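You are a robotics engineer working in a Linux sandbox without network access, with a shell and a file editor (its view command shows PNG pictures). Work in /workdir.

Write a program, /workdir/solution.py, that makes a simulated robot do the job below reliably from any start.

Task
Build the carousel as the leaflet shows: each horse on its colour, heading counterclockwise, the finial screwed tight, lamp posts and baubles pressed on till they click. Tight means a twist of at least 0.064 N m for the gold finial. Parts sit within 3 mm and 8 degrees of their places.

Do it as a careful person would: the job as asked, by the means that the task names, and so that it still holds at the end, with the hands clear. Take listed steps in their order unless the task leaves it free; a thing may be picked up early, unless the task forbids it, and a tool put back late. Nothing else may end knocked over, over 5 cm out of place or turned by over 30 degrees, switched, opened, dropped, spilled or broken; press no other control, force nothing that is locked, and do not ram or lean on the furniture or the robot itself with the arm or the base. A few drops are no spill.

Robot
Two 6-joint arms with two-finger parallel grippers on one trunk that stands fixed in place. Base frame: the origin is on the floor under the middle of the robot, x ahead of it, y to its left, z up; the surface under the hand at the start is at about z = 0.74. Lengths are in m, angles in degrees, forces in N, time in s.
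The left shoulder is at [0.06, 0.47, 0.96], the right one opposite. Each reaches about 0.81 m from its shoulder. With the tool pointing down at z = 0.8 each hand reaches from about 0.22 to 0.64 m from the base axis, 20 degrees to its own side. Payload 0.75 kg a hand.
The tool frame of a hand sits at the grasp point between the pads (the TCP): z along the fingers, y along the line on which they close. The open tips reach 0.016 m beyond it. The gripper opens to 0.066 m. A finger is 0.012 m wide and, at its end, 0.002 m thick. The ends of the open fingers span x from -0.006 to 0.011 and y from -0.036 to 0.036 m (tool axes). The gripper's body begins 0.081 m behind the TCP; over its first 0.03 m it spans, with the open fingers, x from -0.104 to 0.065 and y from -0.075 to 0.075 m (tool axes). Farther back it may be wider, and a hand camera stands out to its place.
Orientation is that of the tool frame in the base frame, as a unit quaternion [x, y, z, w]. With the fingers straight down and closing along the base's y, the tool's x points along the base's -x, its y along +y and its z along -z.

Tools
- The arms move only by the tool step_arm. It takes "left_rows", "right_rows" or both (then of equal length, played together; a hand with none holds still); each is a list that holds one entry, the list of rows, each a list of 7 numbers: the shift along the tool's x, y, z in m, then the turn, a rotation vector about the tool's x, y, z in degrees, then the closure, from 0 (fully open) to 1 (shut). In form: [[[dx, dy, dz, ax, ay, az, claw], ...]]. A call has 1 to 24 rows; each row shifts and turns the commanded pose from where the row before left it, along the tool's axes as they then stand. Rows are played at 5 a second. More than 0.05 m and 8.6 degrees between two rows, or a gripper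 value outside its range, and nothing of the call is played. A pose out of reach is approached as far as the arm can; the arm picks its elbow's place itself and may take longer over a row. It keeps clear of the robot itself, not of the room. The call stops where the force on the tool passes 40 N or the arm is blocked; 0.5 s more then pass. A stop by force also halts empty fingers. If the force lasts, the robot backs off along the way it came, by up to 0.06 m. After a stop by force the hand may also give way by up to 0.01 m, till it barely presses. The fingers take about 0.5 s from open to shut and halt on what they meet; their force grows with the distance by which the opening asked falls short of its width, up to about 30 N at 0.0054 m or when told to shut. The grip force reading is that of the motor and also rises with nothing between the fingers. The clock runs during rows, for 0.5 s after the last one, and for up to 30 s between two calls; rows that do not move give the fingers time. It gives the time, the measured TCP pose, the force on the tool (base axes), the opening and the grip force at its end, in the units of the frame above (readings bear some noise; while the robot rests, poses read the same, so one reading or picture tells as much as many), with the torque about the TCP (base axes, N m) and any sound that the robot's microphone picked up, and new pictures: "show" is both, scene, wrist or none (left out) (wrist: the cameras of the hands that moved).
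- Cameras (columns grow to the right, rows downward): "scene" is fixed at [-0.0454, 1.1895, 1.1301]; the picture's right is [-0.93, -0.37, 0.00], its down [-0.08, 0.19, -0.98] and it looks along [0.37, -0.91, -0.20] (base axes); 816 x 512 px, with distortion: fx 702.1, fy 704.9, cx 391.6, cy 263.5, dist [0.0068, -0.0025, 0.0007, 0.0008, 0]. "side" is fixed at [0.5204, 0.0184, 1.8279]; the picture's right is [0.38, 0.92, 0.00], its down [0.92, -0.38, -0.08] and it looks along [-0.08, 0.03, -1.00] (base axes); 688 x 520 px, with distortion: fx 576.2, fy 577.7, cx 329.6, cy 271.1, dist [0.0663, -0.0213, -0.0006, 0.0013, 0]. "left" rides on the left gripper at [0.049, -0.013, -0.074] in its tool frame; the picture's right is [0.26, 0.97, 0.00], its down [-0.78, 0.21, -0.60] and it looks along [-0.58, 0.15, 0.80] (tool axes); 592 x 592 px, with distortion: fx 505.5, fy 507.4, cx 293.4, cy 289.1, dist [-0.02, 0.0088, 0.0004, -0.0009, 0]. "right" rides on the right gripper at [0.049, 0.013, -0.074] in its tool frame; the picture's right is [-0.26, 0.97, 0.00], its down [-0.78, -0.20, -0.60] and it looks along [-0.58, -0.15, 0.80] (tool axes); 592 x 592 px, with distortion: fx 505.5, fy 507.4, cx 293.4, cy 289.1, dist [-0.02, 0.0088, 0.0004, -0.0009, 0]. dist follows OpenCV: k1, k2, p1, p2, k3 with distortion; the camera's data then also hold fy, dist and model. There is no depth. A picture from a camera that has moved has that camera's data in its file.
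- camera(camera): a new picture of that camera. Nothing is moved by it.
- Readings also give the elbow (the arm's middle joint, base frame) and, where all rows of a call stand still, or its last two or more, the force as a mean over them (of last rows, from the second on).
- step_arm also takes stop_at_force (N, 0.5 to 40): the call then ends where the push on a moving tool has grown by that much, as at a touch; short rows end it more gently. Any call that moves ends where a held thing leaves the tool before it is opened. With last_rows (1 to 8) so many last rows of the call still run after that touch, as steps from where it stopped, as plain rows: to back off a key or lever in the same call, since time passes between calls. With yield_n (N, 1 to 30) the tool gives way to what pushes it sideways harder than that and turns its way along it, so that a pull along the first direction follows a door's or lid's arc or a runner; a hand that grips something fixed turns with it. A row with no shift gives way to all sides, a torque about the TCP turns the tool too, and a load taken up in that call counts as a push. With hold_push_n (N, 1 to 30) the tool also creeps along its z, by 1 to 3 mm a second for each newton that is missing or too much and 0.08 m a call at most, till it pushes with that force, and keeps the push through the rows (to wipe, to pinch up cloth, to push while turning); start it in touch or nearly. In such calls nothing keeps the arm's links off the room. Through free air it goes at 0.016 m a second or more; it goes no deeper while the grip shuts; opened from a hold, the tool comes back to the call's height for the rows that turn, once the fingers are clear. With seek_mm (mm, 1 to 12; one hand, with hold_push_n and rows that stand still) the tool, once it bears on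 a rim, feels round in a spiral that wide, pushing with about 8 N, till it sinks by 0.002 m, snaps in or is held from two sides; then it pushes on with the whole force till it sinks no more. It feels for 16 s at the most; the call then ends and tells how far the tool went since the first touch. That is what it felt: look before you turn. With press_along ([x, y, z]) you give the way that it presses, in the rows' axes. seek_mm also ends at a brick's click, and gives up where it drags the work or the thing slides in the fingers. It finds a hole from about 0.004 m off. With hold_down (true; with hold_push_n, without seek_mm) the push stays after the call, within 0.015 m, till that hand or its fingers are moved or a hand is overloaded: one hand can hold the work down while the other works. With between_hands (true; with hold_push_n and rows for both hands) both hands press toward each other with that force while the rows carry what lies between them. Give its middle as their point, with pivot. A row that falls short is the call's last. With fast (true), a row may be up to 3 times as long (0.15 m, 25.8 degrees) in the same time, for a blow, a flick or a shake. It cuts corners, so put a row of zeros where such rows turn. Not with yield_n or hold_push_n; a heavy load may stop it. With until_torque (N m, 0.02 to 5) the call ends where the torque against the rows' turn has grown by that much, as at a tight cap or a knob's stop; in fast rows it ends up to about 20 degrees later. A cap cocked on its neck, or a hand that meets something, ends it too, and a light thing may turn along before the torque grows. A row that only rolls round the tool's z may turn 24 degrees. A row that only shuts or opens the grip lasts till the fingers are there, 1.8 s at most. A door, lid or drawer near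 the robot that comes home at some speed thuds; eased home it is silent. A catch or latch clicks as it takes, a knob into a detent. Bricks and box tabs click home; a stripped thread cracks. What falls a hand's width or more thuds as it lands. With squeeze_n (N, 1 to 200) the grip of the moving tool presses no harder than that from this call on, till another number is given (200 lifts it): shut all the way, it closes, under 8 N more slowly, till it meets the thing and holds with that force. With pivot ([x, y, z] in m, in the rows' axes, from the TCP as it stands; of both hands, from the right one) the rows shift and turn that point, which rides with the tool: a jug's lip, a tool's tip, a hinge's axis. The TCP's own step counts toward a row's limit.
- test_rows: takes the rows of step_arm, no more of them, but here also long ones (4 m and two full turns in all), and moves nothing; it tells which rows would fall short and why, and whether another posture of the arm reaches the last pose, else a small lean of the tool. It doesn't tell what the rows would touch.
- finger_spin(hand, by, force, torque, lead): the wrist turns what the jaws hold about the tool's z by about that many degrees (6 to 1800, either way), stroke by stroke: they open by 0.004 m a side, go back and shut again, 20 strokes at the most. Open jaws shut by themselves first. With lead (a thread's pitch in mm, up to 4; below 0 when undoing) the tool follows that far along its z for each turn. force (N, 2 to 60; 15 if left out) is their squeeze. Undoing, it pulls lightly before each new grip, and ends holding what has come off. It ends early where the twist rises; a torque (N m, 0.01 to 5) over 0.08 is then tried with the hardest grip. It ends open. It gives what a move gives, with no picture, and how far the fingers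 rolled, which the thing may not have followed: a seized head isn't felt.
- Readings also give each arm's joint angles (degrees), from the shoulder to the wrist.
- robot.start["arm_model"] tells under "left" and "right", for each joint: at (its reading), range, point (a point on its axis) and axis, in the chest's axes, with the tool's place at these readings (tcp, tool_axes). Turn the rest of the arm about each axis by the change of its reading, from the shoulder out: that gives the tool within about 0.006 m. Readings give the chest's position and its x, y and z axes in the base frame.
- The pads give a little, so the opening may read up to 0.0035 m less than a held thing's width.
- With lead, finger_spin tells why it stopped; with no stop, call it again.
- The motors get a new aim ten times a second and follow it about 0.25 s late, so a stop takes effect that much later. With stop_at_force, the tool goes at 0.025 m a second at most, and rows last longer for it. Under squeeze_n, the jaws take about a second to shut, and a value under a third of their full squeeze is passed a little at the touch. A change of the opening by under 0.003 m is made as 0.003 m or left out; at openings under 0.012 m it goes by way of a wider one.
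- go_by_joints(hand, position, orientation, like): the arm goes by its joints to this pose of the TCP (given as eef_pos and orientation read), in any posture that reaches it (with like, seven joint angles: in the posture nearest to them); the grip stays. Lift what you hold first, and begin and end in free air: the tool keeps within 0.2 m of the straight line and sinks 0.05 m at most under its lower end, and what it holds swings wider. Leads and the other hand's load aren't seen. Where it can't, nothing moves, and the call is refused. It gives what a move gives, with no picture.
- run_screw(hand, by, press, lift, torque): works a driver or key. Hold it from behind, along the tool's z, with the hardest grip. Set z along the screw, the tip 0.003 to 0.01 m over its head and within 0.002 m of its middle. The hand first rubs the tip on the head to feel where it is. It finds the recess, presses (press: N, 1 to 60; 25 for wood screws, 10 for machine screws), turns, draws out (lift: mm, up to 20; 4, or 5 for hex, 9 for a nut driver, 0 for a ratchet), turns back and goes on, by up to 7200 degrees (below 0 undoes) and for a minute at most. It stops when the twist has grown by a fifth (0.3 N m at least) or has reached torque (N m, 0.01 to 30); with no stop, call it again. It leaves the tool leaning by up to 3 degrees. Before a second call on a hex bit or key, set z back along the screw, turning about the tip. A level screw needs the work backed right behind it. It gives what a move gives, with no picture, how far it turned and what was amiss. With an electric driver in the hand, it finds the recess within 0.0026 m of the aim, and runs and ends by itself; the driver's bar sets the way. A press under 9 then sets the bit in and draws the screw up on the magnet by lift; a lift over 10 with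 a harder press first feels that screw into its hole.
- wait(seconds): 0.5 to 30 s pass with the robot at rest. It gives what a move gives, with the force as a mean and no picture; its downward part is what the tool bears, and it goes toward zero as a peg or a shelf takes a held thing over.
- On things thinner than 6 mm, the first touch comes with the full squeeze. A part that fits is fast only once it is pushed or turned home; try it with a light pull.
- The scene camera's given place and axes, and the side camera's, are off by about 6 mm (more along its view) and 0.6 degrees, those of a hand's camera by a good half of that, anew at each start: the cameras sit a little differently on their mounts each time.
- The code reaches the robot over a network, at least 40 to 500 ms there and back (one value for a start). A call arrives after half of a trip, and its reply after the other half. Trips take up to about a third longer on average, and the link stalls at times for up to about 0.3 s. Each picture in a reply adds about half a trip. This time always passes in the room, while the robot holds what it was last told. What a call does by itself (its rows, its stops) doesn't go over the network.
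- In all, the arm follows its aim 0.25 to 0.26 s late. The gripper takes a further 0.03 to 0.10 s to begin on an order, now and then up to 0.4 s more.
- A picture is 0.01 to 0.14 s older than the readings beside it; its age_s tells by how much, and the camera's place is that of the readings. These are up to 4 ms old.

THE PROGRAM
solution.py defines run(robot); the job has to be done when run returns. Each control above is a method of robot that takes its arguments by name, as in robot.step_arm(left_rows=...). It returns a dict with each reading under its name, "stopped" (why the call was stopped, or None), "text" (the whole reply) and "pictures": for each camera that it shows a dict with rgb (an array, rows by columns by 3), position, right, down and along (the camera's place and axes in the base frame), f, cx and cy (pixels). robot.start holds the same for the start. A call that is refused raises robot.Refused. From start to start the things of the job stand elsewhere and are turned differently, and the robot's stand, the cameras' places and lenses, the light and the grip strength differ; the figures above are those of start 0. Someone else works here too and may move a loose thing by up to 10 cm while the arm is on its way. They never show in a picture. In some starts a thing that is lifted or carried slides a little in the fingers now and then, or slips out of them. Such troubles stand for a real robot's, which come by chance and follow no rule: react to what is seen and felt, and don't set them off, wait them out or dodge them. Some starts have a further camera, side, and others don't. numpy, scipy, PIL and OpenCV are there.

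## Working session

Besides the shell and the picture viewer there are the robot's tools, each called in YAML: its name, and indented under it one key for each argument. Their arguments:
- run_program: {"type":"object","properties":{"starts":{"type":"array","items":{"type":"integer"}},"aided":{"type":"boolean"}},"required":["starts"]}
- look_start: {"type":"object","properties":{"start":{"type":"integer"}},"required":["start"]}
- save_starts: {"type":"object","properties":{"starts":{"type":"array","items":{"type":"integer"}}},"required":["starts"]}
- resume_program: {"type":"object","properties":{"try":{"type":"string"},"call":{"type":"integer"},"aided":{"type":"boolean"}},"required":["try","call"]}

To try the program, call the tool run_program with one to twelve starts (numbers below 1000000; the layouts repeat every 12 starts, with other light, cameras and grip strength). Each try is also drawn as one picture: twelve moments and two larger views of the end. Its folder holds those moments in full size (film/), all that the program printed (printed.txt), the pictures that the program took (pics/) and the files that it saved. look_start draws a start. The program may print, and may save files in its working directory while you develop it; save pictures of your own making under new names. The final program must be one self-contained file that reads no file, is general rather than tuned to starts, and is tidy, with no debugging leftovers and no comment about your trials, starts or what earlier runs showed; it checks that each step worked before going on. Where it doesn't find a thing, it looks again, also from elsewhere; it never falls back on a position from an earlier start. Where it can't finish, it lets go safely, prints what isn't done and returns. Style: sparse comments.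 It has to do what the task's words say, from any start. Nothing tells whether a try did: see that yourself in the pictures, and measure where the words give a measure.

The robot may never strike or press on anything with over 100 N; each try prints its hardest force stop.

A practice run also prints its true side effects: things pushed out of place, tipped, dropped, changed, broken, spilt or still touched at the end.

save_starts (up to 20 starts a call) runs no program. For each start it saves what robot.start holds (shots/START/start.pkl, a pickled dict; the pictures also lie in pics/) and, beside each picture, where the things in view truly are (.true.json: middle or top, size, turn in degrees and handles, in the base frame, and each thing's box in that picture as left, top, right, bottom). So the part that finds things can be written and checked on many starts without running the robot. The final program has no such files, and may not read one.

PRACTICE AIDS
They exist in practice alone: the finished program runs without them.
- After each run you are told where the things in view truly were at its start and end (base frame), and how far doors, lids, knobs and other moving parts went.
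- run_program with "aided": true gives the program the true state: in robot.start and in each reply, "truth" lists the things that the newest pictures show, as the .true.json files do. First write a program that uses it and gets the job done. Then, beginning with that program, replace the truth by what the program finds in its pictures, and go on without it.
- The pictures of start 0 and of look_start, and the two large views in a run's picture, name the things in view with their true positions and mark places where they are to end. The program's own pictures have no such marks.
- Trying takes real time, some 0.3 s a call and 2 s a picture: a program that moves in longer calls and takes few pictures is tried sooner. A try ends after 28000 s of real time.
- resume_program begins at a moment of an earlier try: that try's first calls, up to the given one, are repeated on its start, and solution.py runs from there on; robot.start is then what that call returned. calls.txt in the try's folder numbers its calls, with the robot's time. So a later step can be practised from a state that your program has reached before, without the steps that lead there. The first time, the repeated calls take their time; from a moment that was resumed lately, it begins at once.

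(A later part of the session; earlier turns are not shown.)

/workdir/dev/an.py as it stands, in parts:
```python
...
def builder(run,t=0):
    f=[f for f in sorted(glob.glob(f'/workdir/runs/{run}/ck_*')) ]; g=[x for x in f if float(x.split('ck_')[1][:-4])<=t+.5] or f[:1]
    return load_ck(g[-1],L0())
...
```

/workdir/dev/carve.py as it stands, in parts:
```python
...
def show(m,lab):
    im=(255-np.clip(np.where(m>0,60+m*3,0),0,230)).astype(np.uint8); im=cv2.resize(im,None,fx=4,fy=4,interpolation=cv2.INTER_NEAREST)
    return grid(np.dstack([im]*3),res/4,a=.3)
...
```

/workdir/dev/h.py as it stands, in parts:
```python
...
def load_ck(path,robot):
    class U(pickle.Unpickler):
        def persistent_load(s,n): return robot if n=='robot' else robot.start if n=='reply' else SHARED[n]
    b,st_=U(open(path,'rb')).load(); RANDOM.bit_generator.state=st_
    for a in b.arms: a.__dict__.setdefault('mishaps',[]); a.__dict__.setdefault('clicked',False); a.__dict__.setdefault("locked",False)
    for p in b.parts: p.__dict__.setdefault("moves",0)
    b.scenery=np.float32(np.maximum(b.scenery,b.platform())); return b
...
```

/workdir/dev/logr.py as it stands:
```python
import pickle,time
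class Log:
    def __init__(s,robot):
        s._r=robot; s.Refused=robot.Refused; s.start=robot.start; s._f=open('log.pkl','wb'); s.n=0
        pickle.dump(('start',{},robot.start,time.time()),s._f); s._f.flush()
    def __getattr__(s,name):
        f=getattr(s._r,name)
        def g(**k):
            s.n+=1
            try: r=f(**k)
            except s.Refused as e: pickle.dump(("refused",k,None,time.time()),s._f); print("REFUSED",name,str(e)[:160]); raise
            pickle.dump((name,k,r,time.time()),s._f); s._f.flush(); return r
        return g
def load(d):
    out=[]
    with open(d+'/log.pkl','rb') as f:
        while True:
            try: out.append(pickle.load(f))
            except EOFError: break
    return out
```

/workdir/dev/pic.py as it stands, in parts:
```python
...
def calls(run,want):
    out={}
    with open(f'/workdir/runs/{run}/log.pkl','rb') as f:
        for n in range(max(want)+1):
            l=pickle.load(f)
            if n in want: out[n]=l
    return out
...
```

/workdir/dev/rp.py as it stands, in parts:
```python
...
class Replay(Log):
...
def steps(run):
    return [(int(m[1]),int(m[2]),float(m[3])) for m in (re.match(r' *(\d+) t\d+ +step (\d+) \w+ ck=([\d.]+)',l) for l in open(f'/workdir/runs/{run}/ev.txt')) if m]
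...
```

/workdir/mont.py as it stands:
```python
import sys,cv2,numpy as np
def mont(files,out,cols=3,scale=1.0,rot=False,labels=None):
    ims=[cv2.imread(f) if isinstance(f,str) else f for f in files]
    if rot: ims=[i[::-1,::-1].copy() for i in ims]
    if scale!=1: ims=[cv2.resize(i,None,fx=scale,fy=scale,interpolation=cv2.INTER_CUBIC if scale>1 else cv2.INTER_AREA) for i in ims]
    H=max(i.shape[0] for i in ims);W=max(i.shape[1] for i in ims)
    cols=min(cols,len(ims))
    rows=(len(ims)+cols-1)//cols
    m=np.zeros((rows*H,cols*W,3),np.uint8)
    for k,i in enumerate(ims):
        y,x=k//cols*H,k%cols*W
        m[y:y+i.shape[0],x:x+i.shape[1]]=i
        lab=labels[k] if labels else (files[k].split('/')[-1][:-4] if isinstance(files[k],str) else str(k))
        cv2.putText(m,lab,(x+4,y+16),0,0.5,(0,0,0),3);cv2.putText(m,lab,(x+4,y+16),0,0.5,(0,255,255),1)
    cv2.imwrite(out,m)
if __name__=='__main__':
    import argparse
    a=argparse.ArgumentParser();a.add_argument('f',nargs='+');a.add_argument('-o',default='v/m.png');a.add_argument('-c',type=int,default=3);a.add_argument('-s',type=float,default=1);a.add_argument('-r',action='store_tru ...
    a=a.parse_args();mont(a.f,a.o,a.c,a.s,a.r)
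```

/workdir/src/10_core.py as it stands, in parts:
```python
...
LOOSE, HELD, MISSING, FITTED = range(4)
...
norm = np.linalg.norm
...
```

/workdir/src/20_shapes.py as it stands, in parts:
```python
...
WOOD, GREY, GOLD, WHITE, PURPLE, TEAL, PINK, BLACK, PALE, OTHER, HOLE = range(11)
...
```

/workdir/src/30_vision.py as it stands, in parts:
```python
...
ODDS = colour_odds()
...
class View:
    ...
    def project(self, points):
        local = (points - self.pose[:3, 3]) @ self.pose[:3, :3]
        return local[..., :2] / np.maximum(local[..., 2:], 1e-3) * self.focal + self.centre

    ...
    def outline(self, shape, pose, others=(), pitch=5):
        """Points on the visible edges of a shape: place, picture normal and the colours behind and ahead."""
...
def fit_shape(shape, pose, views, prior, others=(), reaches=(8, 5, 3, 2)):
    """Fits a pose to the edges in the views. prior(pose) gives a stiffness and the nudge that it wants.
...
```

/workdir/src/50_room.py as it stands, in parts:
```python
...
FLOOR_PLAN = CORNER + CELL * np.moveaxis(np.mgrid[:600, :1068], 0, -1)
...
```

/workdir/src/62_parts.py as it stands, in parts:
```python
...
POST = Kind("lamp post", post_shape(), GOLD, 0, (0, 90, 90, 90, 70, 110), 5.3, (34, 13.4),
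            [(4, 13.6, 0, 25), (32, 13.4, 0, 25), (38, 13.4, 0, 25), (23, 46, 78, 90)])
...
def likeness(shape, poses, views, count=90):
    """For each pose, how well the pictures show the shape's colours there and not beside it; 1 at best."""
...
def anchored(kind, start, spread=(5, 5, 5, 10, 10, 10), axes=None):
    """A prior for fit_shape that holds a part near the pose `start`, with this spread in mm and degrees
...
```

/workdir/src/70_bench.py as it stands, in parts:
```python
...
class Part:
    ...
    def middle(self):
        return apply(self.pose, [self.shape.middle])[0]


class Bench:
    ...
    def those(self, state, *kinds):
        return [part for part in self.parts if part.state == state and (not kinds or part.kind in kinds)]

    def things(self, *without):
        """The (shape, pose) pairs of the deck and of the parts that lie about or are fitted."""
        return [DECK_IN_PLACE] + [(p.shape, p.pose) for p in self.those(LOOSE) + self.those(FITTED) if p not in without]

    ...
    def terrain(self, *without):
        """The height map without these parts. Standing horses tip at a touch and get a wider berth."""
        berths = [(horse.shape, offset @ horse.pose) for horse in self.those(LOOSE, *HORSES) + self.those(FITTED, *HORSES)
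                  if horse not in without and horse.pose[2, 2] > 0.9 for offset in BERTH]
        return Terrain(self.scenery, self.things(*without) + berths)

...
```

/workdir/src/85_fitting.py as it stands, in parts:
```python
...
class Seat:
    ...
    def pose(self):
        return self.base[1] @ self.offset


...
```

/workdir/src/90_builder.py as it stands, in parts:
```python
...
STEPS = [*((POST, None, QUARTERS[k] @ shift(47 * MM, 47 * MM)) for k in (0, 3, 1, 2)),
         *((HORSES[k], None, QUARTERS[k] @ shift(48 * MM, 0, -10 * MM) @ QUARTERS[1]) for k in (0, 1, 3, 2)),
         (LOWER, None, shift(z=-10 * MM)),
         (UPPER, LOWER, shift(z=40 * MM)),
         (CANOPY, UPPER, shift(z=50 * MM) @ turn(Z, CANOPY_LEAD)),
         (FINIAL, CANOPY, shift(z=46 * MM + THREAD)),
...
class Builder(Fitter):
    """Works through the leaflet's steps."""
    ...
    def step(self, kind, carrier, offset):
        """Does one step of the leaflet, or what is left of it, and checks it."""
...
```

```bash
cd /workdir && cat src/30_vision.py && cat dev/rp.py dev/t142.py
```

```text
# ---------------------------------------------------------------- pictures

# Colour and its share, then middle and spread of log(r/g), log(b/g) and log brightness, with the tray as neutral grey.
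SHADES = np.array([
    (WOOD, 0.75, 0.15, -0.28, 0.58, 0.03, 0.035, 0.12),
    (WOOD, 0.25, 0.17, -0.31, 0.25, 0.03, 0.04, 0.3),
    (GREY, 0.8, 0, 0, 0.03, 0.025, 0.025, 0.15),
    (GREY, 0.2, 0.02, -0.02, -0.3, 0.03, 0.035, 0.2),
    (GOLD, 0.12, 0.12, -0.55, 0.6, 0.08, 0.15, 0.15),
    (GOLD, 0.55, 0.29, -0.8, 0.2, 0.05, 0.12, 0.3),
    (GOLD, 0.33, 0.4, -1, 0.05, 0.07, 0.18, 0.3),
    (WHITE, 0.35, 0.04, -0.16, 0.62, 0.03, 0.04, 0.15),
    (WHITE, 0.4, 0.01, -0.05, 0.65, 0.03, 0.04, 0.13),
    (WHITE, 0.25, 0.08, -0.16, 0.2, 0.05, 0.06, 0.25),
    (PURPLE, 1, 0.31, 0.55, 0.2, 0.06, 0.1, 0.35),
    (TEAL, 1, -0.7, -0.1, 0.1, 0.25, 0.05, 0.35),
    (PINK, 1, 0.62, 0.2, 0.45, 0.1, 0.08, 0.3),
    (BLACK, 1, 0.08, -0.11, -0.95, 0.06, 0.06, 0.3),
])
WOOD_TINT = np.array([0.56, 0.4, 0.12])
HUE_BINS, LIGHT_BINS = 0.25 * np.sinh(np.linspace(-2.7, 2, 70)), np.linspace(-1.8, 1, 26)


def colour_odds():
    """The odds of each colour for every bin of the three features."""
    features = combos(HUE_BINS, HUE_BINS, LIGHT_BINS).T
    odds = np.zeros((HOLE + 1, len(features)), np.float32)
    for colour, share, *row in SHADES:
        off = (((features - row[:3]) / row[3:]) ** 2).sum(1)
        odds[int(colour)] += share * (1 + off / 8) ** -5.5 / np.prod(row[3:])
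    odds[OTHER] += 0.5
    odds /= odds.sum(0)
    odds[PALE] = odds[WHITE] + odds[GREY]
    return odds


ODDS = colour_odds()


def cast(origin, rays, scene):
    """For each ray: distance, colour and index of the first of the scene's (shape, pose) pairs that it meets."""
    far = np.full(len(rays), np.inf)
    colour, which = np.full(len(rays), -1), np.full(len(rays), -1)
    for index, (shape, pose) in enumerate(scene):
        eye, own = (origin - pose[:3, 3]) @ pose[:3, :3], rays @ pose[:3, :3]
        near = np.flatnonzero(norm(np.cross(own, shape.middle - eye), axis=1) < shape.radius)
        corners = shape.corners - eye
        front = (corners[:, 0] * shape.normals).sum(1) < -1e-9
        if not len(near) or not front.any():
            continue
        a, b, c = corners[front].transpose(1, 0, 2)
        volume = (a * np.cross(b, c)).sum(1, keepdims=True)
        u, v, w = (np.float32(own[near]) @ np.float32(np.cross(p, q) / volume).T for p, q in ((b, c), (c, a), (a, b)))
        closeness = np.where(np.minimum(np.minimum(u, v), w) >= -1e-4, u + v + w, 0)
        first = closeness.argmax(1)
        distance = 1 / (closeness[np.arange(len(near)), first] + 1e-9)
        nearer = distance < np.minimum(far[near], 10)
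        hit = near[nearer]
        far[hit], colour[hit], which[hit] = distance[nearer], shape.colours[front][first[nearer]], index
    return far, colour, which


def not_behind(things, eye, points):
    """Those (shape, pose) pairs that are not the background of these points."""
    far, _, which = cast(eye, unit(points - eye), things)
    beyond = np.sign(far - norm(points - eye, axis=1))
    return [thing for index, thing in enumerate(things) if beyond[which == index].sum() < 0.15 * len(points)]


def ground(points):
    """Height of the table, the tray or the deck under these points."""
    x, y = points[..., 0], points[..., 1]
    on_tray = (x > TRAY_LOW[0]) & (x < TRAY_HIGH[0]) & (y > TRAY_LOW[1]) & (y < TRAY_HIGH[1])
    return np.where(x * x + y * y < DECK_RADIUS ** 2, 0, np.where(on_tray, TRAY_Z, TABLE_Z))


class View:
    """One picture, freed of distortion, with the pose of its camera."""

    def __init__(self, picture):
        self.focal = np.array([picture["f"], picture.get("fy", picture["f"])])
        self.centre = np.array([picture["cx"], picture["cy"]])
        lens = np.array([[self.focal[0], 0, self.centre[0]], [0, self.focal[1], self.centre[1]], [0, 0, 1]])
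        self.rgb = cv2.undistort(picture["rgb"], lens, np.array(picture.get("dist", np.zeros(5)), float))
        self.size = np.array(self.rgb.shape[1::-1])
        u, _, vt = np.linalg.svd(np.c_[picture["right"], picture["down"], picture["along"]])
        self.read = frame(u @ vt, picture["position"])
        self.pose = self.read
        self.shades = self.covered = None
        self.screens = []

    def project(self, points):
        local = (points - self.pose[:3, 3]) @ self.pose[:3, :3]
        return local[..., :2] / np.maximum(local[..., 2:], 1e-3) * self.focal + self.centre

    def rays(self, pixels):
        flat = (np.asarray(pixels, float) - self.centre) / self.focal
        return unit(np.concatenate([flat, np.ones(flat.shape[:-1] + (1,))], -1)) @ self.pose[:3, :3].T

    def on_level(self, pixels, z):
        rays = self.rays(pixels)
        return self.pose[:3, 3] + rays * (z - self.pose[2, 3]) / np.minimum(rays[..., 2:], -1e-3)

    def holds(self, pixels, margin=2):
        return ((pixels > margin) & (pixels < self.size - 1 - margin)).all(-1)

    def white_point(self):
        """Log colour of the tray in this picture's light, judged from the tray and table in view."""
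        pixels = combos(range(8, self.size[0], 10), range(8, self.size[1], 10)).T.astype(int)
        shade = np.log(self.rgb[pixels[:, 1], pixels[:, 0]] + 6.0)
        points = self.on_level(pixels, TRAY_Z)
        bare = (np.abs(points[:, :2] - (-0.05, 0)) < (0.24, 0.55)).all(1) & (shade.max(1) > 4.2)
        warmth = shade[:, 0] - shade[:, 2]
        tray = bare & (ground(points) == TRAY_Z) & (warmth < 0.25) & (norm(points[:, :2], axis=1) > 0.1)
        table = bare & (ground(points) == TABLE_Z) & (warmth > 0.25) & (shade[:, 0] < np.log(256))
        votes = np.r_[shade[tray], shade[table] - WOOD_TINT]
        return np.median(votes, 0) if len(votes) > 150 else None

    def features(self, white):
        shade = np.log(cv2.GaussianBlur(np.float32(self.rgb), (0, 0), 0.8) + 6) - np.float32(white)
        return np.dstack([shade[..., 0] - shade[..., 1], shade[..., 2] - shade[..., 1], shade.max(2)])

    def classify(self, white):
        bins = [np.searchsorted((edges[1:] + edges[:-1]) / 2, feature)
                for edges, feature in zip((HUE_BINS, HUE_BINS, LIGHT_BINS), np.moveaxis(self.features(white), 2, 0))]
        self.shades = np.int32((bins[0] * len(HUE_BINS) + bins[1]) * len(LIGHT_BINS) + bins[2])

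    def index(self, pixels):
        index = np.clip(pixels + 0.5, 0, self.size - 1).astype(int)
        return index[..., 1], index[..., 0]

    def share(self, pixels, colours):
        """How surely each pixel has the given colour."""
        return ODDS[colours, self.shades[self.index(pixels)]]

    def cover(self, things):
        """Marks where these (shape, pose) pairs and the fingers stand in the picture."""
        self.covered = np.zeros(self.rgb.shape[:2], np.uint8)
        for shape, pose in [*things, *self.screens]:
            corners = apply(pose, shape.corners)
            facing = ((self.pose[:3, 3] - corners[:, 0]) * (shape.normals @ pose[:3, :3].T)).sum(1) > 0
            ahead = ((corners - self.pose[:3, 3]) @ self.pose[:3, 2]).max(1) > 0.01
            if self.holds(self.project(corners), -200).any():
                for triangle in np.int32(np.clip(self.project(corners[facing & ahead]), -3e4, 3e4)):
                    cv2.fillConvexPoly(self.covered, triangle, 1)
        self.covered = cv2.dilate(self.covered, np.ones((3, 3), np.uint8))

    def shows(self, pixels):
        return self.holds(pixels) & (self.covered[self.index(pixels)] == 0)

    def outline(self, shape, pose, others=(), pitch=5):
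        """Points on the visible edges of a shape: place, picture normal and the colours behind and ahead."""
        eye = self.pose[:3, 3]
        facing = (((eye - pose[:3, 3]) @ pose[:3, :3] - shape.corners[:, 0]) * shape.normals).sum(1) > 0
        a, b = facing[shape.sides.T]
        ends = apply(pose, shape.edges[(a != b) | (a & shape.marked)].reshape(-1, 3)).reshape(-1, 2, 3)
        ends = ends[((ends - eye) @ self.pose[:3, 2] > 0.01).any(1)]
        reach = np.maximum(norm(ends.mean(1) - eye, axis=1), 0.03)
        across = norm(np.cross(ends[:, 1] - ends[:, 0], unit(ends.mean(1) - eye)), axis=1)
        marks = np.r_[0, np.cumsum(across / reach * self.focal[0])]
        along = np.arange(pitch / 2, marks[-1], max(pitch, marks[-1] / 700))
        edge = np.searchsorted(marks, along) - 1
        step = ends[edge, 1] - ends[edge, 0]
        points = ends[edge, 0] + step * ((along - marks[edge]) / np.diff(marks)[edge])[:, None]
        pixels = self.project(points)
        tangents = unit(self.project(points + unit(step) * 1e-4) - pixels)
        normals = tangents[:, ::-1] * (1, -1)
        inside = self.holds(pixels, 5)
        points, pixels, normals = points[inside], pixels[inside], normals[inside]
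        scene = [(shape, pose), *others, *self.screens]
        rays = self.rays(np.r_[pixels - 1.2 * normals, pixels + 1.2 * normals])
        far, colour, which = (v.reshape(2, -1) for v in cast(eye, rays, scene))
        depth = norm(points - eye, axis=1)
        own = (which == 0) & (np.abs(far - depth) < 0.004 + 0.012 * depth)
        clear = (far > depth - 0.002) | own
        keep = own.any(0) & clear.all(0) & (colour[0] != colour[1])
        colour = np.where((which == 0) | (colour == colour[::-1]), colour, -1)
        keep &= ((colour >= 0) & (colour != OTHER)).any(0)
        return points[keep], normals[keep], colour[:, keep]

    def match(self, points, normals, colours, reach):
        """Looks along each normal for the edge; gives its pixel and a weight from 0 to 1."""
        steps = np.arange(-reach - 4, reach + 4.1)
        pixels = self.project(points)
        line = pixels[:, None] + normals[:, None] * steps[:, None]
        aside = normals[:, None, ::-1] * (1, -1)
        profile = np.log(6 + sum(cv2.remap(self.rgb, np.float32(line + k * aside), None, cv2.INTER_LINEAR)
                                 / 3 for k in (-1.2, 0, 1.2)))
        linear = np.exp(profile)
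        slope = linear[:, 2:] - linear[:, :-2]
        slope = norm(slope, axis=2) + norm(slope - slope.mean(2, keepdims=True), axis=2)
        strength = slope[:, 3:-3]

        def sides(values):
            n = len(steps) - 8
            return ((values[:, 1:1 + n] + values[:, 2:2 + n]) / 2, (values[:, 6:6 + n] + values[:, 7:7 + n]) / 2)

        fit = np.zeros_like(strength)
        light = sides(profile.mean(2))
        for side, colour in enumerate(colours):
            found = sides(self.share(line, np.maximum(colour, 0)[:, None]))
            contrast = np.where((colour == HOLE)[:, None], np.clip(3 * (light[1 - side] - light[side]), 0, 1),
                                found[side] * (1 - found[1 - side]))
            fit = np.maximum(fit, contrast * ((colour >= 0) & (colour != OTHER))[:, None])
        dark = np.maximum(*sides(self.share(line, BLACK))) * ~np.isin(colours, (BLACK, HOLE, OTHER)).any(0)[:, None]
        peak = (strength >= slope[:, 2:-4]) & (strength > slope[:, 4:-2]) & self.holds(line[:, 4:-4])
        merit = peak * (0.08 + 0.92 * fit) * (1 - 0.9 * dark) * np.minimum(strength / 25, 1)
        best = (merit * np.sqrt(strength) * np.exp(-0.7 * (steps[4:-4] / reach) ** 2)).argmax(1)
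        rows = np.arange(len(points))
        before, top, after = (slope[rows, best + 3 + k] for k in (-1, 0, 1))
        offset = steps[best + 4] + np.clip(0.5 * (before - after) / (before - 2 * top + after - 1e-6), -1, 1)
        return pixels + normals * offset[:, None], merit[rows, best]

    def slopes(self, points, normals, about):
        """How far each point moves along its picture normal per nudge of its body about a point."""
        local = (points - self.pose[:3, 3]) @ self.pose[:3, :3]
        pull = normals * self.focal / local[:, 2:]
        pull = np.c_[pull, -(pull * local[:, :2]).sum(1) / local[:, 2]] @ self.pose[:3, :3].T
        return np.c_[pull, np.cross(points - about, pull)]

    def evidence(self, shape, pose, others, reach, about):
        """For each visible edge point of a shape its slopes, its offset from the edge in the picture and a weight."""
        points, normals, colours = self.outline(shape, pose, others)
        if len(points) < 4:
            return np.zeros((0, 6)), np.zeros(0), np.zeros(0)
        found, weight = self.match(points, normals, colours, reach)
        return self.slopes(points, normals, about), ((found - self.project(points)) * normals).sum(1), weight


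def solve(slopes, offsets, weights, stiffness, pull, reach):
    """Robust least squares for a nudge; the prior has this stiffness and wants the nudge `pull`."""
    nudge, noise = np.zeros(6), max(0.5, reach / 5)
    for scale in (4, 2.5, 1.5, 1):
        w = weights / (1 + ((offsets - slopes @ nudge) / (noise * scale)) ** 2) ** 2 / noise ** 2 / 4
        firmness = slopes.T @ (w[:, None] * slopes) + stiffness
        nudge = np.linalg.solve(firmness, slopes.T @ (w * offsets) + stiffness @ pull)
    return nudge, firmness


def fit_shape(shape, pose, views, prior, others=(), reaches=(8, 5, 3, 2)):
    """Fits a pose to the edges in the views. prior(pose) gives a stiffness and the nudge that it wants.

    Returns the pose, the share of edge points that were met, their number, and the pose's stiffness."""
    for reach in reaches:
        about = apply(pose, shape.middle[None])[0]
        slopes, offsets, weights = (np.concatenate(v) for v in zip(*(
            view.evidence(shape, pose, others, reach, about) for view in views)))
        nudge, firmness = solve(slopes, offsets, weights, *prior(pose), reach)
        pose = shift(*about) @ twist(nudge) @ shift(*-about) @ pose
    met = np.minimum(2 * weights, 1) / (1 + ((offsets - slopes @ nudge) / 1.2) ** 4)
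    return pose, met.sum() / (len(met) + 3), len(met), firmness

"""replays a run's logged replies through the code that made it (SRC=src_bakNN), from a step's checkpoint"""
from an import *
class End(BaseException): pass
class Replay(Log):
    class Refused(Exception): pass
    def __init__(s,run,n):
        s.f=open(f'/workdir/runs/{run}/log.pkl','rb')
        for i in range(n+1):
            l=pickle.load(s.f)
            if l[2]: s.start=l[2]
        s.n=n
    def __getattr__(s,name):
        def g(**k):
            try: l=pickle.load(s.f)
            except EOFError: raise End('eof')
            s.n+=1
            if l[0]=='refused': raise s.Refused()
            if l[0]!=name or set(l[1])!=set(k): raise End('diverged at %d'%s.n)
            if l[2].get('truth') and l[2].get('pictures'): TRUE['last']=l[2]['truth']
            return l[2]
        return g
def steps(run):
    return [(int(m[1]),int(m[2]),float(m[3])) for m in (re.match(r' *(\d+) t\d+ +step (\d+) \w+ ck=([\d.]+)',l) for l in open(f'/workdir/runs/{run}/ev.txt')) if m]
def replay(run,which):
    for n,i,t in steps(run):
        if i in which:
            r=Replay(run,n); b=load_ck('/workdir/runs/%s/ck_%06.1f.pkl'%(run,t),r); b.run_=run
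            try: b.step(*STEPS[i])
            except End as e: print(run,i,e)
            except Trouble as e: pass
import os; os.environ['SRC']='src_bak19'
from rp import *
import lib
_R=lib.Route.__init__
G={}
def R(s,part,goals,arms,terrain):
    _R(s,part,goals,arms,terrain); G.update(goals=goals,terrain=terrain,route=s)
    hold=inv(s.tool)@part.pose
    print('route %.1f'%s.cost,s.arm.side,desc(s.tool),'goals',[mm(g[:3,3]) for g in goals],'yaw %.0f'%(np.arctan2(goals[0][1,0],goals[0][0,0])/DEG),'planned',effort(s.arm,goals@inv(hold),terrain,9*MM,22*MM),'worth %.1f'%s.worth.min(),'q',np.round(s.arm.joints(goals@inv(hold))/DEG))
lib.Route.__init__=R
_g=Builder.grasp
def g(s,arm,*a):
    r=_g(s,arm,*a)
    if r:
        t=G['goals']@inv(arm.hold); T=G['terrain']
        print('  held',effort(arm,t,T,arm.opening+5*MM,22*MM),arm.cost(arm.joints(t)),arm.cost(arm.joints(raised(t,22*MM))),T.clears(t,7.7*MM),'onward',best_pose(arm,G['route'].places,T,FINGER_ROOM,G['route'].worth)[0],np.round((arm.joints(t)+arm.errors[:6])/DEG))
    return r
Builder.grasp=g
run='042_start192'
for n,i,t in steps(run):
    if t in (831.6,908.7,1067.3,1216.3):
        print('---',t)
        r=Replay(run,n); b=load_ck('/workdir/runs/%s/ck_%06.1f.pkl'%(run,t),r)
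        try: b.step(*STEPS[i])
        except End as e: print(run,i,e)
        except Trouble as e: print(e)
```

```bash
cd /workdir && cat src/62_parts.py
```

```text
# ---------------------------------------------------------------- finding the parts

class Kind:
    """A sort of part. `period` is the turn about its axis after which it is the same (0: round), `rests` are the
    tilts at which it stands or lies, `mouth` is how deep it goes into or onto its place, `grip` is the height and
    width of the piece that the fingers take, and `pinches` are height, width, least and greatest skew of the odd
    grips that do for moving it."""

    def __init__(self, name, shape, colour, period, rests, mouth, grip, pinches=()):
        self.name, self.shape, self.colour = name, shape, colour
        self.period, self.rests, self.mouth = period * DEG, np.array(rests) * DEG, mouth * MM
        self.grip_height, self.width = np.array(grip) * MM
        self.pinches = np.reshape(pinches, (-1, 4)) * (MM, MM, DEG, DEG)


POST = Kind("lamp post", post_shape(), GOLD, 0, (0, 90, 90, 90, 70, 110), 5.3, (34, 13.4),
            [(4, 13.6, 0, 25), (32, 13.4, 0, 25), (38, 13.4, 0, 25), (23, 46, 78, 90)])
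BAUBLE = Kind("bauble", bauble_shape(), PURPLE, 0, (0, 84, 84, 84, 50, 138, 180), 4.8, (12.5, 16),
              [(14.3, 16.3, 0, 30), (14.3, 16.3, 30, 90)])
FINIAL = Kind("finial", finial_shape(), GOLD, 0, (0, 86, 86, 108), 2, (8, 24), [(6, 24, 0, 25), (22, 15.6, 0, 30)])
LOWER = Kind("lower column", column_shape(TEAL), TEAL, 90, (0, 90, 90, 180), 10, (43, 34), [(30, 34, 0, 15), (17, 34, 0, 15)])
UPPER = Kind("upper column", column_shape(WHITE), WHITE, 90, (0, 90), 10, (43, 34), [(30, 34, 0, 15)])
CANOPY = Kind("canopy", canopy_shape(), PINK, 90, (0, 0, 8), 54, (38, 30))
HORSES = [Kind(f"{name} horse", horse_shape(colour), colour, 360, (0, 90), 10, (81, 4), [(27, 4, 0, 15)])
          for name, colour in zip(("purple", "white", "pink", "teal"), PATCHES)]
HORSE_RESTS = np.array([(0, 0), (0, 180), (90, 90), (90, -90), (90, 180), (73, 0)]) * DEG
COLUMNS = LOWER, UPPER
# The squat parts look much the same however they are turned about these points.
BULKS = {BAUBLE: shift(z=11.5 * MM), FINIAL: shift(z=6.3 * MM)}
SEARCH_ORDER = [CANOPY, HORSES[0], HORSES[2], HORSES[3], LOWER, UPPER, HORSES[1], BAUBLE, FINIAL, POST]
SEARCH_AREA = np.dstack([FLOOR_PLAN, ground(FLOOR_PLAN)])[1::3, 1::3]


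def facing(period, pose, goal):
    """The goal, turned about its axis by whole periods (0: by any angle) to be nearest to this attitude."""
    angle = np.arctan2(*(inv(goal) @ pose)[1::-1, 0])
    return goal @ turn(Z, period * round(angle / period) if period else angle)


def socketed(poses):
    return (norm(poses[..., None, :2, 3] - TRAY_SOCKETS, axis=-1).min(-1) < 8 * MM) & (poses[..., 2, 2] > 0.99)


def dropped(shape, poses):
    """The poses lowered or raised till the shape touches the ground or the floor of a socket."""
    points = apply(poses, shape.tips)
    return shift(z=(ground(points) - points[..., 2]).max(1) - SOCKET_DEPTH * socketed(poses)) @ poses


def likeness(shape, poses, views, count=90):
    """For each pose, how well the pictures show the shape's colours there and not beside it; 1 at best."""
    owner = shape.owner[:count]
    points, colours = apply(poses, shape.points[:count]), shape.colours[owner]
    normals = shape.normals[owner] @ np.swapaxes(poses[:, :3, :3], 1, 2)
    agreed, seen = np.zeros((2, 2, len(poses)))
    for view in views:
        facing = (unit(view.pose[:3, 3] - points) * normals).sum(-1)
        pixels = view.project(np.array([points, points + 3 * MM * normals]))
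        weight = np.clip([3 * facing, 1.6 - 4 * np.abs(facing)], 0, 1) * view.shows(pixels) * (colours < OTHER)
        agreed, seen = agreed + (view.share(pixels, colours) * weight).sum(2), seen + weight.sum(2)
    inside, beside = agreed / (seen + 0.02 * len(owner) * (1 + len(views)))
    return inside - 0.6 * beside


def best_views(point, views, count):
    """The nearest views that show this point."""
    showing = [v for v in views if v.shows(v.project(point + 0.008 * np.eye(4, 3, -1))).any()]
    return sorted(showing, key=lambda v: norm(v.pose[:3, 3] - point))[:count]


def poll(points, views, colours):
    """The share of the views that show one of these colours at each point."""
    votes, voters = 0, 0.4
    for view in views:
        pixels = view.project(points)
        shown = view.shows(pixels) & (unit(view.pose[:3, 3] - points)[..., 2] > 0.35)
        votes, voters = votes + sum(view.share(pixels, colour) for colour in colours) * shown, voters + shown
    return np.float32(votes / voters)


def disc_mask(radius):
    return cv2.getStructuringElement(cv2.MORPH_ELLIPSE, (2 * radius + 1,) * 2)


def colour_spots(colour, views, area, count):
    """Places above these cells of the search area where the views agree on a colour; white counts only near gold."""
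    points = SEARCH_AREA[area] + np.array([7, 17, 30, 46])[:, None, None] * (0, 0, MM)
    votes = np.zeros((len(points), *area.shape), np.float32)
    votes[:, area] = np.maximum(poll(points, views, [colour]) - 0.5 * poll(points, views, [WOOD, GREY]), 0)
    if colour == WHITE:
        gold = np.zeros_like(votes[0])
        gold[area] = poll(points, views, [GOLD]).max(0)
        votes *= np.minimum(cv2.dilate(gold, disc_mask(6)) / 0.4, 1)
    votes = np.array([cv2.GaussianBlur(layer, (0, 0), 0.6) for layer in votes])
    top = votes.max(0)
    peaks = (top >= cv2.dilate(top, disc_mask(3))) & (top > 0.12) & area
    return points[votes.argmax(0)[peaks], np.flatnonzero(peaks[area])][np.argsort(-top[peaks])[:count]]


def guess_poses(kind, spot, views, count=400):
    """Resting poses of a part about this spot that look most like the pictures, and the best likeness."""
    shape = kind.shape
    spins, tilts = RANDOM.uniform(0, 2 * np.pi, (2, count)), RANDOM.choice(kind.rests, count)
    if kind in HORSES:
        tilts, spins[1] = RANDOM.choice(HORSE_RESTS, count).T
    poses = turn(Z, spins[0]) @ turn(Y, tilts) @ turn(Z, spins[1])
    anchors = RANDOM.choice(shape.points[shape.colours[shape.owner] == kind.colour], (count, 2)).mean(1)
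    poses[:, :3, 3] = spot - apply(poses, anchors[:, None])[:, 0]
    poses = dropped(shape, poses)
    scores = likeness(shape, poses, views, 50)
    return poses[np.argsort(-scores)[:32]], scores.max()


def climb(shape, poses, views):
    """Slides and turns each pose on the ground toward more likeness, keeping fewer and fewer of them."""
    for size, keep in ((1, 24), (0.8, 16), (0.7, 10), (0.5, 6), (0.35, 4), (0.25, 3)):
        steps = size * RANDOM.normal(0, 1, (3, len(poses), 200 // len(poses)))
        steps[:, :, 0] = 0
        middles = apply(poses, shape.middle[None])
        tries = shift(*steps[:2] * (2.5 * MM + shape.radius / 25)) @ shift(*middles.T).swapaxes(0, 1) @ turn(
            Z, steps[2] * 7 * MM / shape.radius) @ shift(*-middles.T).swapaxes(0, 1) @ poses[:, None]
        tries = dropped(shape, tries.reshape(-1, 4, 4))
        scores = likeness(shape, tries, views).reshape(len(poses), -1)
        best = np.argsort(-scores.max(1))[:keep]
        poses = tries.reshape(len(poses), -1, 4, 4)[best, scores[best].argmax(1)]
    return poses, scores[best].max(1)


def anchored(kind, start, spread=(5, 5, 5, 10, 10, 10), axes=None):
    """A prior for fit_shape that holds a part near the pose `start`, with this spread in mm and degrees
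    along and about the frame `axes`, or about the part's middle."""
    middle = shift(*kind.shape.middle)
    axes = shift(*(start @ middle)[:3, 3]) if axes is None else axes
    spread = np.array(spread) * np.repeat([MM, DEG], 3)

    def prior(pose):
        lever = np.eye(6)
        lever[:3, 3:] = np.cross(axes[:3, 3] - (pose @ middle)[:3, 3], np.eye(3))
        root = np.kron(np.eye(2), axes[:3, :3].T) @ lever / spread[:, None]
        stiffness = root.T @ root
        if not kind.period:
            stiffness[3:, 3:] += 1e6 * np.outer(pose[:3, 2], pose[:3, 2])
        return stiffness, gap(pose @ middle, start @ middle)
    return prior


def best_fit(fits):
    return max(fits, key=lambda fit: fit[1])


def search(kind, views, things, wanted, area, on_deck):
    """Poses of up to so many parts of a kind, in views that are covered by the things known so far."""
    found, guesses, shape = [], [], kind.shape
    for spot in colour_spots(kind.colour, views, area, 10 + 3 * wanted):
        near = best_views(spot, views, 5)
        if near:
            guesses.append((*guess_poses(kind, spot, near, 1500 if kind in HORSES else 400), near))
    guesses.sort(key=lambda guess: -guess[1])
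    fits = []
    for poses, _, near in guesses[:5 + 2 * wanted]:
        poses, scores = climb(shape, poses, near)
        if scores[0] > 0.2:
            starts = [poses[0], *(p for p in poses[1:] if norm(p[:3, 2] - poses[0][:3, 2]) > 0.4)]
            fits += [refine(kind, right_way_round(kind, start, near), near, things)
                     for start in starts + look_alikes(kind, poses[0])]
    for pose, quality in sorted(fits, key=lambda fit: -fit[1]):
        good = quality > 0.55 and pose[2, 3] > TRAY_Z / 2 if on_deck else quality > 0.35
        if len(found) < wanted and good and not any(overlap(shape, pose, shape, other) for other in found):
            found.append(pose)
    return found


def look_alikes(kind, pose):
    """Poses that are easily taken for this one."""
    if kind in BULKS:
        turns = [turn(Z, heading * DEG) @ turn(Y, tilt) for tilt in np.unique(kind.rests)
                 for heading in range(0, 360, 45 if np.sin(tilt) > 0.1 else 360)]
        return list(dropped(kind.shape, shift(*(pose @ BULKS[kind])[:3, 3]) @ turns @ inv(BULKS[kind])))
    if kind is POST and abs(pose[2, 2]) < 0.85 or kind in HORSES:
        middle = apply(pose, kind.shape.middle[None])[0]
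        return [shift(*middle) @ turn(Z, np.pi) @ shift(*-middle) @ pose]
    if kind is UPPER and pose[2, 2] < 0.85:
        barrel = apply(pose, [BARREL.middle])[0]
        return list(shift(*barrel) @ turn(Z, np.array([-25, 25, 155, 180, 205]) * DEG) @ shift(*-barrel) @ pose)
    return [pose @ turn(Z, 45 * DEG)] if kind is CANOPY else []


def right_way_round(kind, pose, views):
    """A part's pose, end for end if it is the lower column and the views show its pale tenon at the other end."""
    def paleness(pose):
        points, total = apply(pose, np.c_[disc(4), [10] * 16] * MM), 0
        for view in views:
            pixels = view.project(points)
            weight = np.clip(unit(points - view.pose[:3, 3]) @ pose[:3, 2] - 0.15, 0, 0.5) * view.shows(pixels)
            total += weight @ (view.share(pixels, PALE) + view.share(pixels, WOOD) - 0.4)
        return total

    other = pose @ shift(z=60 * MM) @ turn(X, np.pi)
    return dropped(kind.shape, other[None])[0] if kind is LOWER and paleness(other) > paleness(pose) + 0.3 else pose


def refine(kind, start, views, things, prior=None, reaches=(7, 4, 3, 2)):
    """Fits a part's edges; gives the pose and how good it is, from 0 to 1."""
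    near = [(shape, pose) for shape, pose in things if norm(pose[:3, 3] - start[:3, 3]) < 0.3]
    pose, met, _, _ = fit_shape(kind.shape, start, views[:4], prior or anchored(kind, start), near, reaches)
    return pose, np.sqrt(met * max(likeness(kind.shape, pose[None], views, 300)[0], 0))


def squared(kind, pose, views, others, trust):
    """A column's pose, turned about its axis till its square ends lie on edges in the pictures.

    `trust` favours the turn that it has."""
    key = Shape([(corners, index % OTHER) for index, (corners, _) in enumerate(key_faces(kind.colour))])
    turns = np.arange(-45, 45)[:, None] * DEG
    poses = pose @ turn(Z, turns[:, 0])
    scores = np.zeros(len(poses))
    for view in views:
        shade = cv2.GaussianBlur(np.log(np.float32(view.rgb) + 20), (0, 0), 0.7)
        for index, turned in enumerate(poses):
            points, normals, _ = view.outline(key, turned, [(BARREL, pose), *others], 1.5)
            if len(points):
                a, b = (cv2.remap(shade, np.float32(view.project(points) + k * normals)[None], None, cv2.INTER_LINEAR)[0]
                        for k in (-1, 1))
                scores[index] += (np.sqrt(norm(a - b, axis=1).clip(0, 0.4)) - 0.22).sum()
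    return poses[np.argmax(cv2.GaussianBlur(scores[:, None], (0, 0), 1.2)[:, 0] * (1 + trust * bell(turns, 6 * DEG)))]


def overlap(shape, pose, other, other_pose):
    """Whether two shapes stand in the same place."""
    distances = cKDTree(apply(other_pose, other.points)).query(apply(pose, shape.points[:200]))[0]
    return (distances < 2.5 * MM).mean() > 0.2
```

```bash
cd /workdir/dev && cat > t152.py <<'E'
import os; os.environ['SRC']='src_bak20'
from rp import *
import lib
ims=[]
_m=Builder.measure
def m(s,part,pose,views,*a):
    r=_m(s,part,pose,views,*a)
    if sys._getframe(1).f_code.co_name in('inspect',):
        p,q=r; kind=part.kind
        _,met,n,_=fit_shape(kind.shape,p,views,anchored(kind,p),s.things(part),(2,))
        print('q %.2f met %.2f n %d like %.2f'%(q,met,n,likeness(kind.shape,p[None],views,300)[0]),[round(likeness(kind.shape,p[None],[v],300)[0],2) for v in views],mm(p[:3,3]),tru(s,part,p))
        for v in views:
            im=np.ascontiguousarray(v.rgb[...,::-1]); pts,_,_=v.outline(kind.shape,p,s.things(part))
            for x in v.project(pts): cv2.circle(im,tuple(np.int32(x)),1,(0,255,0),-1)
            ims.append(im); ims.append(cv2.cvtColor(np.uint8(255*ODDS[PINK][v.shades])//(1+v.covered),cv2.COLOR_GRAY2BGR))
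    return r
Builder.measure=m
run='043_start206'
n,i,t=[x for x in steps(run) if x[1]==7][0]
r=Replay(run,n); b=load_ck('/workdir/runs/%s/ck_%06.1f.pkl'%(run,t),r)
try: b.step(*STEPS[i])
except End as e: print(run,i,e)
except Trouble as e: print(e)
show([cv2.resize(i,(400,400),interpolation=cv2.INTER_AREA) for i in ims])
E
python3 t152.py
```

```text
q 0.30 met 0.32 n 288 like 0.27 [np.float64(0.16), np.float64(0.3)] (-49.1,-2.5,-9.5)  [true-(-0.2,-1.8,-0.6) tilt6 yaw-90 vs tilt2 yaw-89]
the pink horse is not in its place
```

View /workdir/v/m.png

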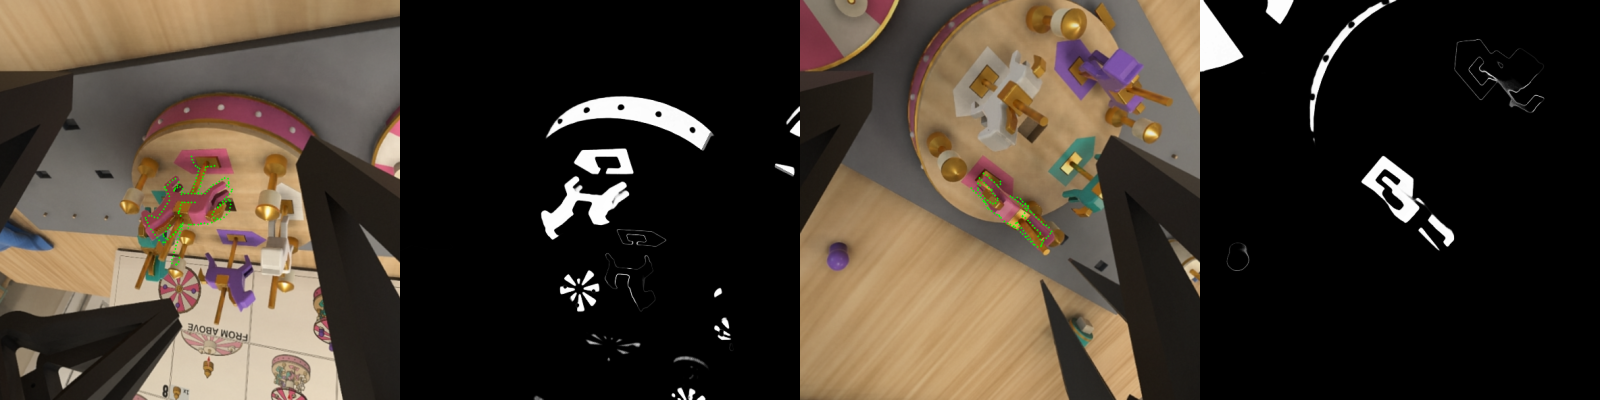

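```bash
cd /workdir/dev && cat > t153.py <<'E'
import os; os.environ['SRC']='src_bak20'
from rp import *
import lib
run='043_start208'
b=builder(run,535.9)
p=[p for p in b.those(LOOSE,POST)][0]; print(mm(p.middle),p.pose[:3,2])
T=b.terrain(p)
H=b.scenery; print(H.shape,FLOOR_PLAN[0,0],FLOOR_PLAN[-1,-1])
im=cv2.applyColorMap(np.uint8(np.clip((H+.05)/.15,0,1)*255),cv2.COLORMAP_JET)
ij=np.unravel_index(norm(FLOOR_PLAN-p.middle[:2],axis=2).argmin(),H.shape); cv2.circle(im,(int(ij[1]),int(ij[0])),5,(255,255,255),-1)
im=cv2.resize(im,(800,400),interpolation=cv2.INTER_AREA)
C=calls(run,[309,311,314,172,174,176]); ims=[im]
for n in (309,311,314,172,174,176):
    if C[n][2] and C[n][2].get('pictures') and len(ims)<3: ims.append(cv2.resize(np.ascontiguousarray(list(C[n][2]['pictures'].values())[0]['rgb'][...,::-1]),(400,400)))
if os.path.exists('/workdir/v/m.png'): os.remove('/workdir/v/m.png')
cv2.imwrite('/workdir/v/m.png',np.hstack(ims))
E
python3 t153.py; cat ../src/64_grips.py
```

```text
(113.4,-379.6,-42.0) [ 1.    0.09 -0.04]
(600, 1068) [-0.45 -0.8 ] [0.45 0.8 ]

# ---------------------------------------------------------------- grips

SLANTS = np.array([0, 15, 25, 33, 40, 47, 54, 62, 75, 90, 105, 120, 135, -15, -25, -33, -40, -47, -54, -62, -75, -90,
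                   -105, -120, -135]) * DEG
SLANT_COSTS = np.where(np.abs(SLANTS) > 80 * DEG, np.inf, 0.5 * SLANTS ** 2)
SPIN_STEP = 7.5 * DEG
SPINS = turn(Z, np.arange(48) * SPIN_STEP)
FINGER_ROOM, RELEASE_ROOM, HOVER, LINE_UP = np.array([11, 5, 35, 12]) * MM
HOP_COST = 3.0


def holds(kind, on_its_side=False):
    """For each slant of the fingers against a part's axis, the part's pose in the hand that pinches it.

    At positive slants the camera is above the fingers when the part is upright."""
    sin, cos = np.abs(np.sin(SLANTS)), np.cos(SLANTS)
    depth = kind.width / 2 if kind not in HORSES else 6 * MM if on_its_side else 20 * MM
    beyond = np.minimum(8 * MM * sin, depth - MM - PAD_HALF * np.abs(cos))
    height = kind.grip_height - PAD_HALF * (1 - sin) * np.sign(cos)
    return shift(*PAD_END) @ turn(Y, np.pi - SLANTS) @ shift(np.sign(SLANTS) * beyond, 0, -height)


def grips(kind, poses):
    """The hand's pose for each pose of a part, slant and spin."""
    return np.reshape([pose @ SPINS @ inv(holds(kind, abs(pose[2, 1]) > 0.5))[:, None] for pose in poses],
                      (-1, len(SLANTS), len(SPINS), 4, 4))


def levelled(kind, pose):
    """A round part's pose, turned about its axis till its y axis is level."""
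    return pose if kind.period else pose @ turn(Z, np.arctan2(-pose[2, 1], -pose[2, 0]))


def effort(arm, tools, terrain, opening, rise=HOVER / 2):
    """A cost for working at each of these tool poses, which are reached from above; infinite where it cannot be."""
    shape, tools = tools.shape[:-2], tools.reshape(-1, 4, 4)
    cost = np.where(tools[:, 2, 2] < 0.1, 0, np.inf)
    q = arm.joints(tools)
    cost += arm.cost(q) + 0.3 * arm.cost(arm.joints(raised(tools, rise), q))
    good = np.isfinite(cost)
    good[good] = terrain.clears(tools[good], opening)
    good[good] = terrain.spares(arm, q[good])
    cost[good] += 1.0 * ~terrain.clears(tools[good], opening, 3 * MM)
    cost[good] += 0.6 * (terrain.headroom(tools[good], BODY_POINTS, 20 * MM) < 5 * MM)
    return np.where(good, cost, np.inf).reshape(shape)


def alike(kind, costs):
    """The least of the costs of spins that give the same grip."""
    return costs.reshape(*costs.shape[:-1], -1, round(kind.period / SPIN_STEP) or 1).min(-2)


def symmetries(kind):
    return SPINS[::round(kind.period / SPIN_STEP) or 1]


def attitudes(azimuths, leans, spins):
    """Turns of the tool in which its fingers close about level."""
    azimuth, lean, spin = combos(azimuths, leans, spins) * DEG
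    poses = turn(Z, azimuth) @ turn(Y, np.pi - lean) @ turn(Z, spin)
    return poses[np.abs(poses[:, 2, 1]) < 0.4]


def odd_grips(part, turns, depths):
    """Yields sets of grips with these turns that do for moving a part: tool poses, their opening and their costs."""
    skews = np.arcsin(np.minimum(np.abs(turns[:, :3, 1] @ part.pose[:3, 2]), 1))
    for height, width, least, greatest in part.kind.pinches:
        for most, depth in itertools.product((greatest,) if least else (8 * DEG, greatest), depths):
            chosen = (skews >= least) & (skews <= most)
            tools = shift(*apply(part.pose, [(0, 0, height)])[0]) @ turns[chosen] @ shift(-PAD_END[0], 0, -depth * MM)
            costs = 2 * np.minimum(skews[chosen], 0.6) + 3 * np.abs(tools[:, 2, 1]) + 0.5 * tools[:, 2, 2] + 0.2 * depth - 1.6
            if len(tools):
                yield tools, width + 8 * MM + 15 * MM * np.sin(most - least), costs


def any_grip(part, arm, terrain):
    """The best of the odd grips: its cost, the tool's pose and the opening."""
    best = np.inf, None, None
    turns = attitudes(range(0, 360, 10), range(0, 60, 5), range(0, 360, 10))
    if part.kind in HORSES:
        turns = turns[np.abs(turns[:, :3, 2] @ part.pose[:3, 2]) < 0.4]
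    for tools, opening, costs in odd_grips(part, turns, (10.5, 13)):
        costs = costs + effort(arm, tools, terrain, opening) + 2.5 * (part.kind in HORSES)
        if costs.min() < best[0]:
            best = costs.min(), tools[costs.argmin()], opening
    return best


def efforts(kind, poses, arms, terrain, room, rise=HOVER / 2):
    """The effort for each arm, pose of a part, slant and spin."""
    return np.array([effort(arm, grips(kind, poses), terrain, kind.width + room, rise) for arm in arms])


def best_grip(part, arms, terrain, ahead=0.0, onward=(0.5, 0.5)):
    """The cheapest grip on a part: its cost, the arm, the tool's pose and the opening.

    `ahead` holds the costs that follow each arm, slant and spin, `onward` those that follow each arm's odd grips."""
    kind, options = part.kind, []
    pose = levelled(kind, part.pose)
    tools = grips(kind, [pose])[0]
    if kind in HORSES:
        forward, _, upward = np.moveaxis(tools[..., :3, 2] @ pose[:3, :3], -1, 0)
        head_in_way, out_of_sight = (forward < -0.3) & (upward > -0.2), tools[..., 2, 0] < -0.92
        ahead = ahead + np.where(head_in_way, np.inf, 4 * np.maximum(upward + 0.2, 0)) + 2 * out_of_sight
    for room, penalty in ((FINGER_ROOM, 0), (7 * MM, 0.7)):
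        costs = efforts(kind, pose[None], arms, terrain, room)[:, 0] + ahead + 6 * np.abs(tools[..., 2, 1]) + penalty
        side, slant, spin = np.unravel_index(costs.argmin(), costs.shape)
        options.append((costs.min(), arms[side], tools[slant, spin], kind.width + room))
    for arm, later in zip(arms, onward):
        if min(option[0] for option in options) > later + 1.5:
            cost, tool, opening = any_grip(part, arm, terrain)
            options.append((cost + later, arm, tool, opening))
    return min(options, key=lambda option: option[0])


def best_pose(arm, poses, terrain, room, extra=0.0, rise=HOVER / 2):
    """Of these poses for the part in the hand and their equals, the cheapest: its cost, index and pose."""
    if not len(poses):
        return np.inf, None, None
    poses = poses[:, None] @ symmetries(arm.part.kind)
    costs = effort(arm, poses @ inv(arm.hold), terrain, arm.opening + room, rise) + np.reshape(extra, (-1, 1))
    index = np.unravel_index(costs.argmin(), costs.shape)
    return costs[index], index[0], poses[index]


def remote(points, arms):
    """Whether these points lie near the end of the arms' reach or near the nook behind the deck."""
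    reach = np.min([norm(points[..., :2] - arm.base[:2, 3], axis=-1) for arm in arms], 0)
    return (reach > 0.61) | (norm(points[..., :2] - KEY_SPOT[:2], axis=-1) < 0.17)


def free_spots(radius, arms, terrain, whim=0.0):
    """Places on free, level ground near either arm and between them; `whim` varies the choice."""
    heights = terrain.heights
    level = np.abs(heights - ground(FLOOR_PLAN)) + cv2.morphologyEx(heights, cv2.MORPH_GRADIENT, disc_mask(1)) < MM
    level[tuple(cells(TRAY_SOCKETS).T)] = False
    level &= (FLOOR_PLAN[..., 0] > -0.29) & (np.abs(FLOOR_PLAN[..., 1]) < 0.55) & ~remote(FLOOR_PLAN, arms)
    spare = CELL * cv2.distanceTransform(np.uint8(level & (heights < -0.02)), cv2.DIST_L2, 3) - radius
    fair = np.where(spare > 8 * MM, np.minimum(spare, 0.045), -9) - 0.03 * norm(FLOOR_PLAN - (-0.1, 0), axis=2)
    fair += whim * cv2.resize(RANDOM.normal(size=(20, 36)), fair.shape[::-1], interpolation=cv2.INTER_CUBIC)
    off = np.array([np.abs(norm(FLOOR_PLAN - arm.base[:2, 3], axis=2) - 0.48) for arm in arms])
    scores = [fair - 0.3 * remoteness for remoteness in (*off, off.max(0))]
    return [FLOOR_PLAN[np.unravel_index(score.argmax(), score.shape)] for score in scores if score.max() > -1]


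def resting_places(part, arms, terrain):
    """Poses in which a part can be put down: standing, and lying if it lies now.

    For a part that has been put down again and again, other spots are tried."""
    kind, lying = part.kind, part.pose[2, 2] < 0.8
    turns = list(turn(Z, np.arange(0, kind.period or 1e-6, 30 * DEG)))
    if lying and kind is not CANOPY:
        spin = np.arctan2(part.pose[2, 1], -part.pose[2, 0])
        turns += list(turn(Z, np.arange(0, 360, 30) * DEG) @ turn(Y, kind.rests[1]) @ turn(Z, spin))
    radius = kind.shape.radius if lying or kind is CANOPY else 20 * MM
    spots = free_spots(radius, arms, terrain, 4 * MM * np.clip(part.moves - 2, 0, 4))
    places = [shift(*spot) @ attitude @ shift(z=-kind.shape.middle[2]) for spot in spots for attitude in turns]
    return dropped(kind.shape, np.reshape(places, (-1, 4, 4)))


class Route:
    """The cheapest way to get a part into a grip that serves all the goals, putting it down and taking it anew if need be."""

    def __init__(self, part, goals, arms, terrain):
        kind = part.kind
        self.places = resting_places(part, arms, terrain)
        rests = alike(kind, efforts(kind, self.places, arms, terrain, FINGER_ROOM))
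        ahead = alike(kind, efforts(kind, goals, arms, terrain, RELEASE_ROOM, kind.mouth + LINE_UP)).mean(1)
        ahead = ahead + SLANT_COSTS[:, None]
        wobbly = (self.places[:, 2, 2] > 0.9) * (kind is POST) * 2.0
        for _ in range(3):
            self.worth = (rests + ahead[:, None]).min((0, 2, 3), initial=np.inf) + HOP_COST + wobbly
            ahead = np.minimum(ahead, (rests + self.worth[:, None, None]).min(1, initial=np.inf))
        tilting = np.abs(self.places[:, 2, 2] - part.pose[2, 2])
        onward = (rests.min((2, 3)) + self.worth + 10 * tilting).min(1, initial=np.inf) + 1
        self.cost, self.arm, self.tool, self.opening = best_grip(
            part, arms, terrain, np.tile(ahead, len(SPINS) // ahead.shape[2]), onward)


def longest_stroke(arm, pose, hold, terrain):
    """The longest row of hand poses that turns the finial clockwise where it stands."""
    tools = np.tile(pose @ SPINS[::-1] @ inv(hold), (2, 1, 1))
    costs, q = effort(arm, tools, terrain, FINIAL.width + FINGER_ROOM), arm.joints(tools)
    best, first = slice(0, 0), 0
    for last in range(len(tools)):
        if costs[last] > 2.5:
            first = last + 1
        elif np.abs(q[last] - q[last - 1]).max() > 20 * DEG:
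            first = last
        if best.stop - best.start < last + 1 - first <= 22:
            best = slice(first, last + 1)
    return tools[best]
```

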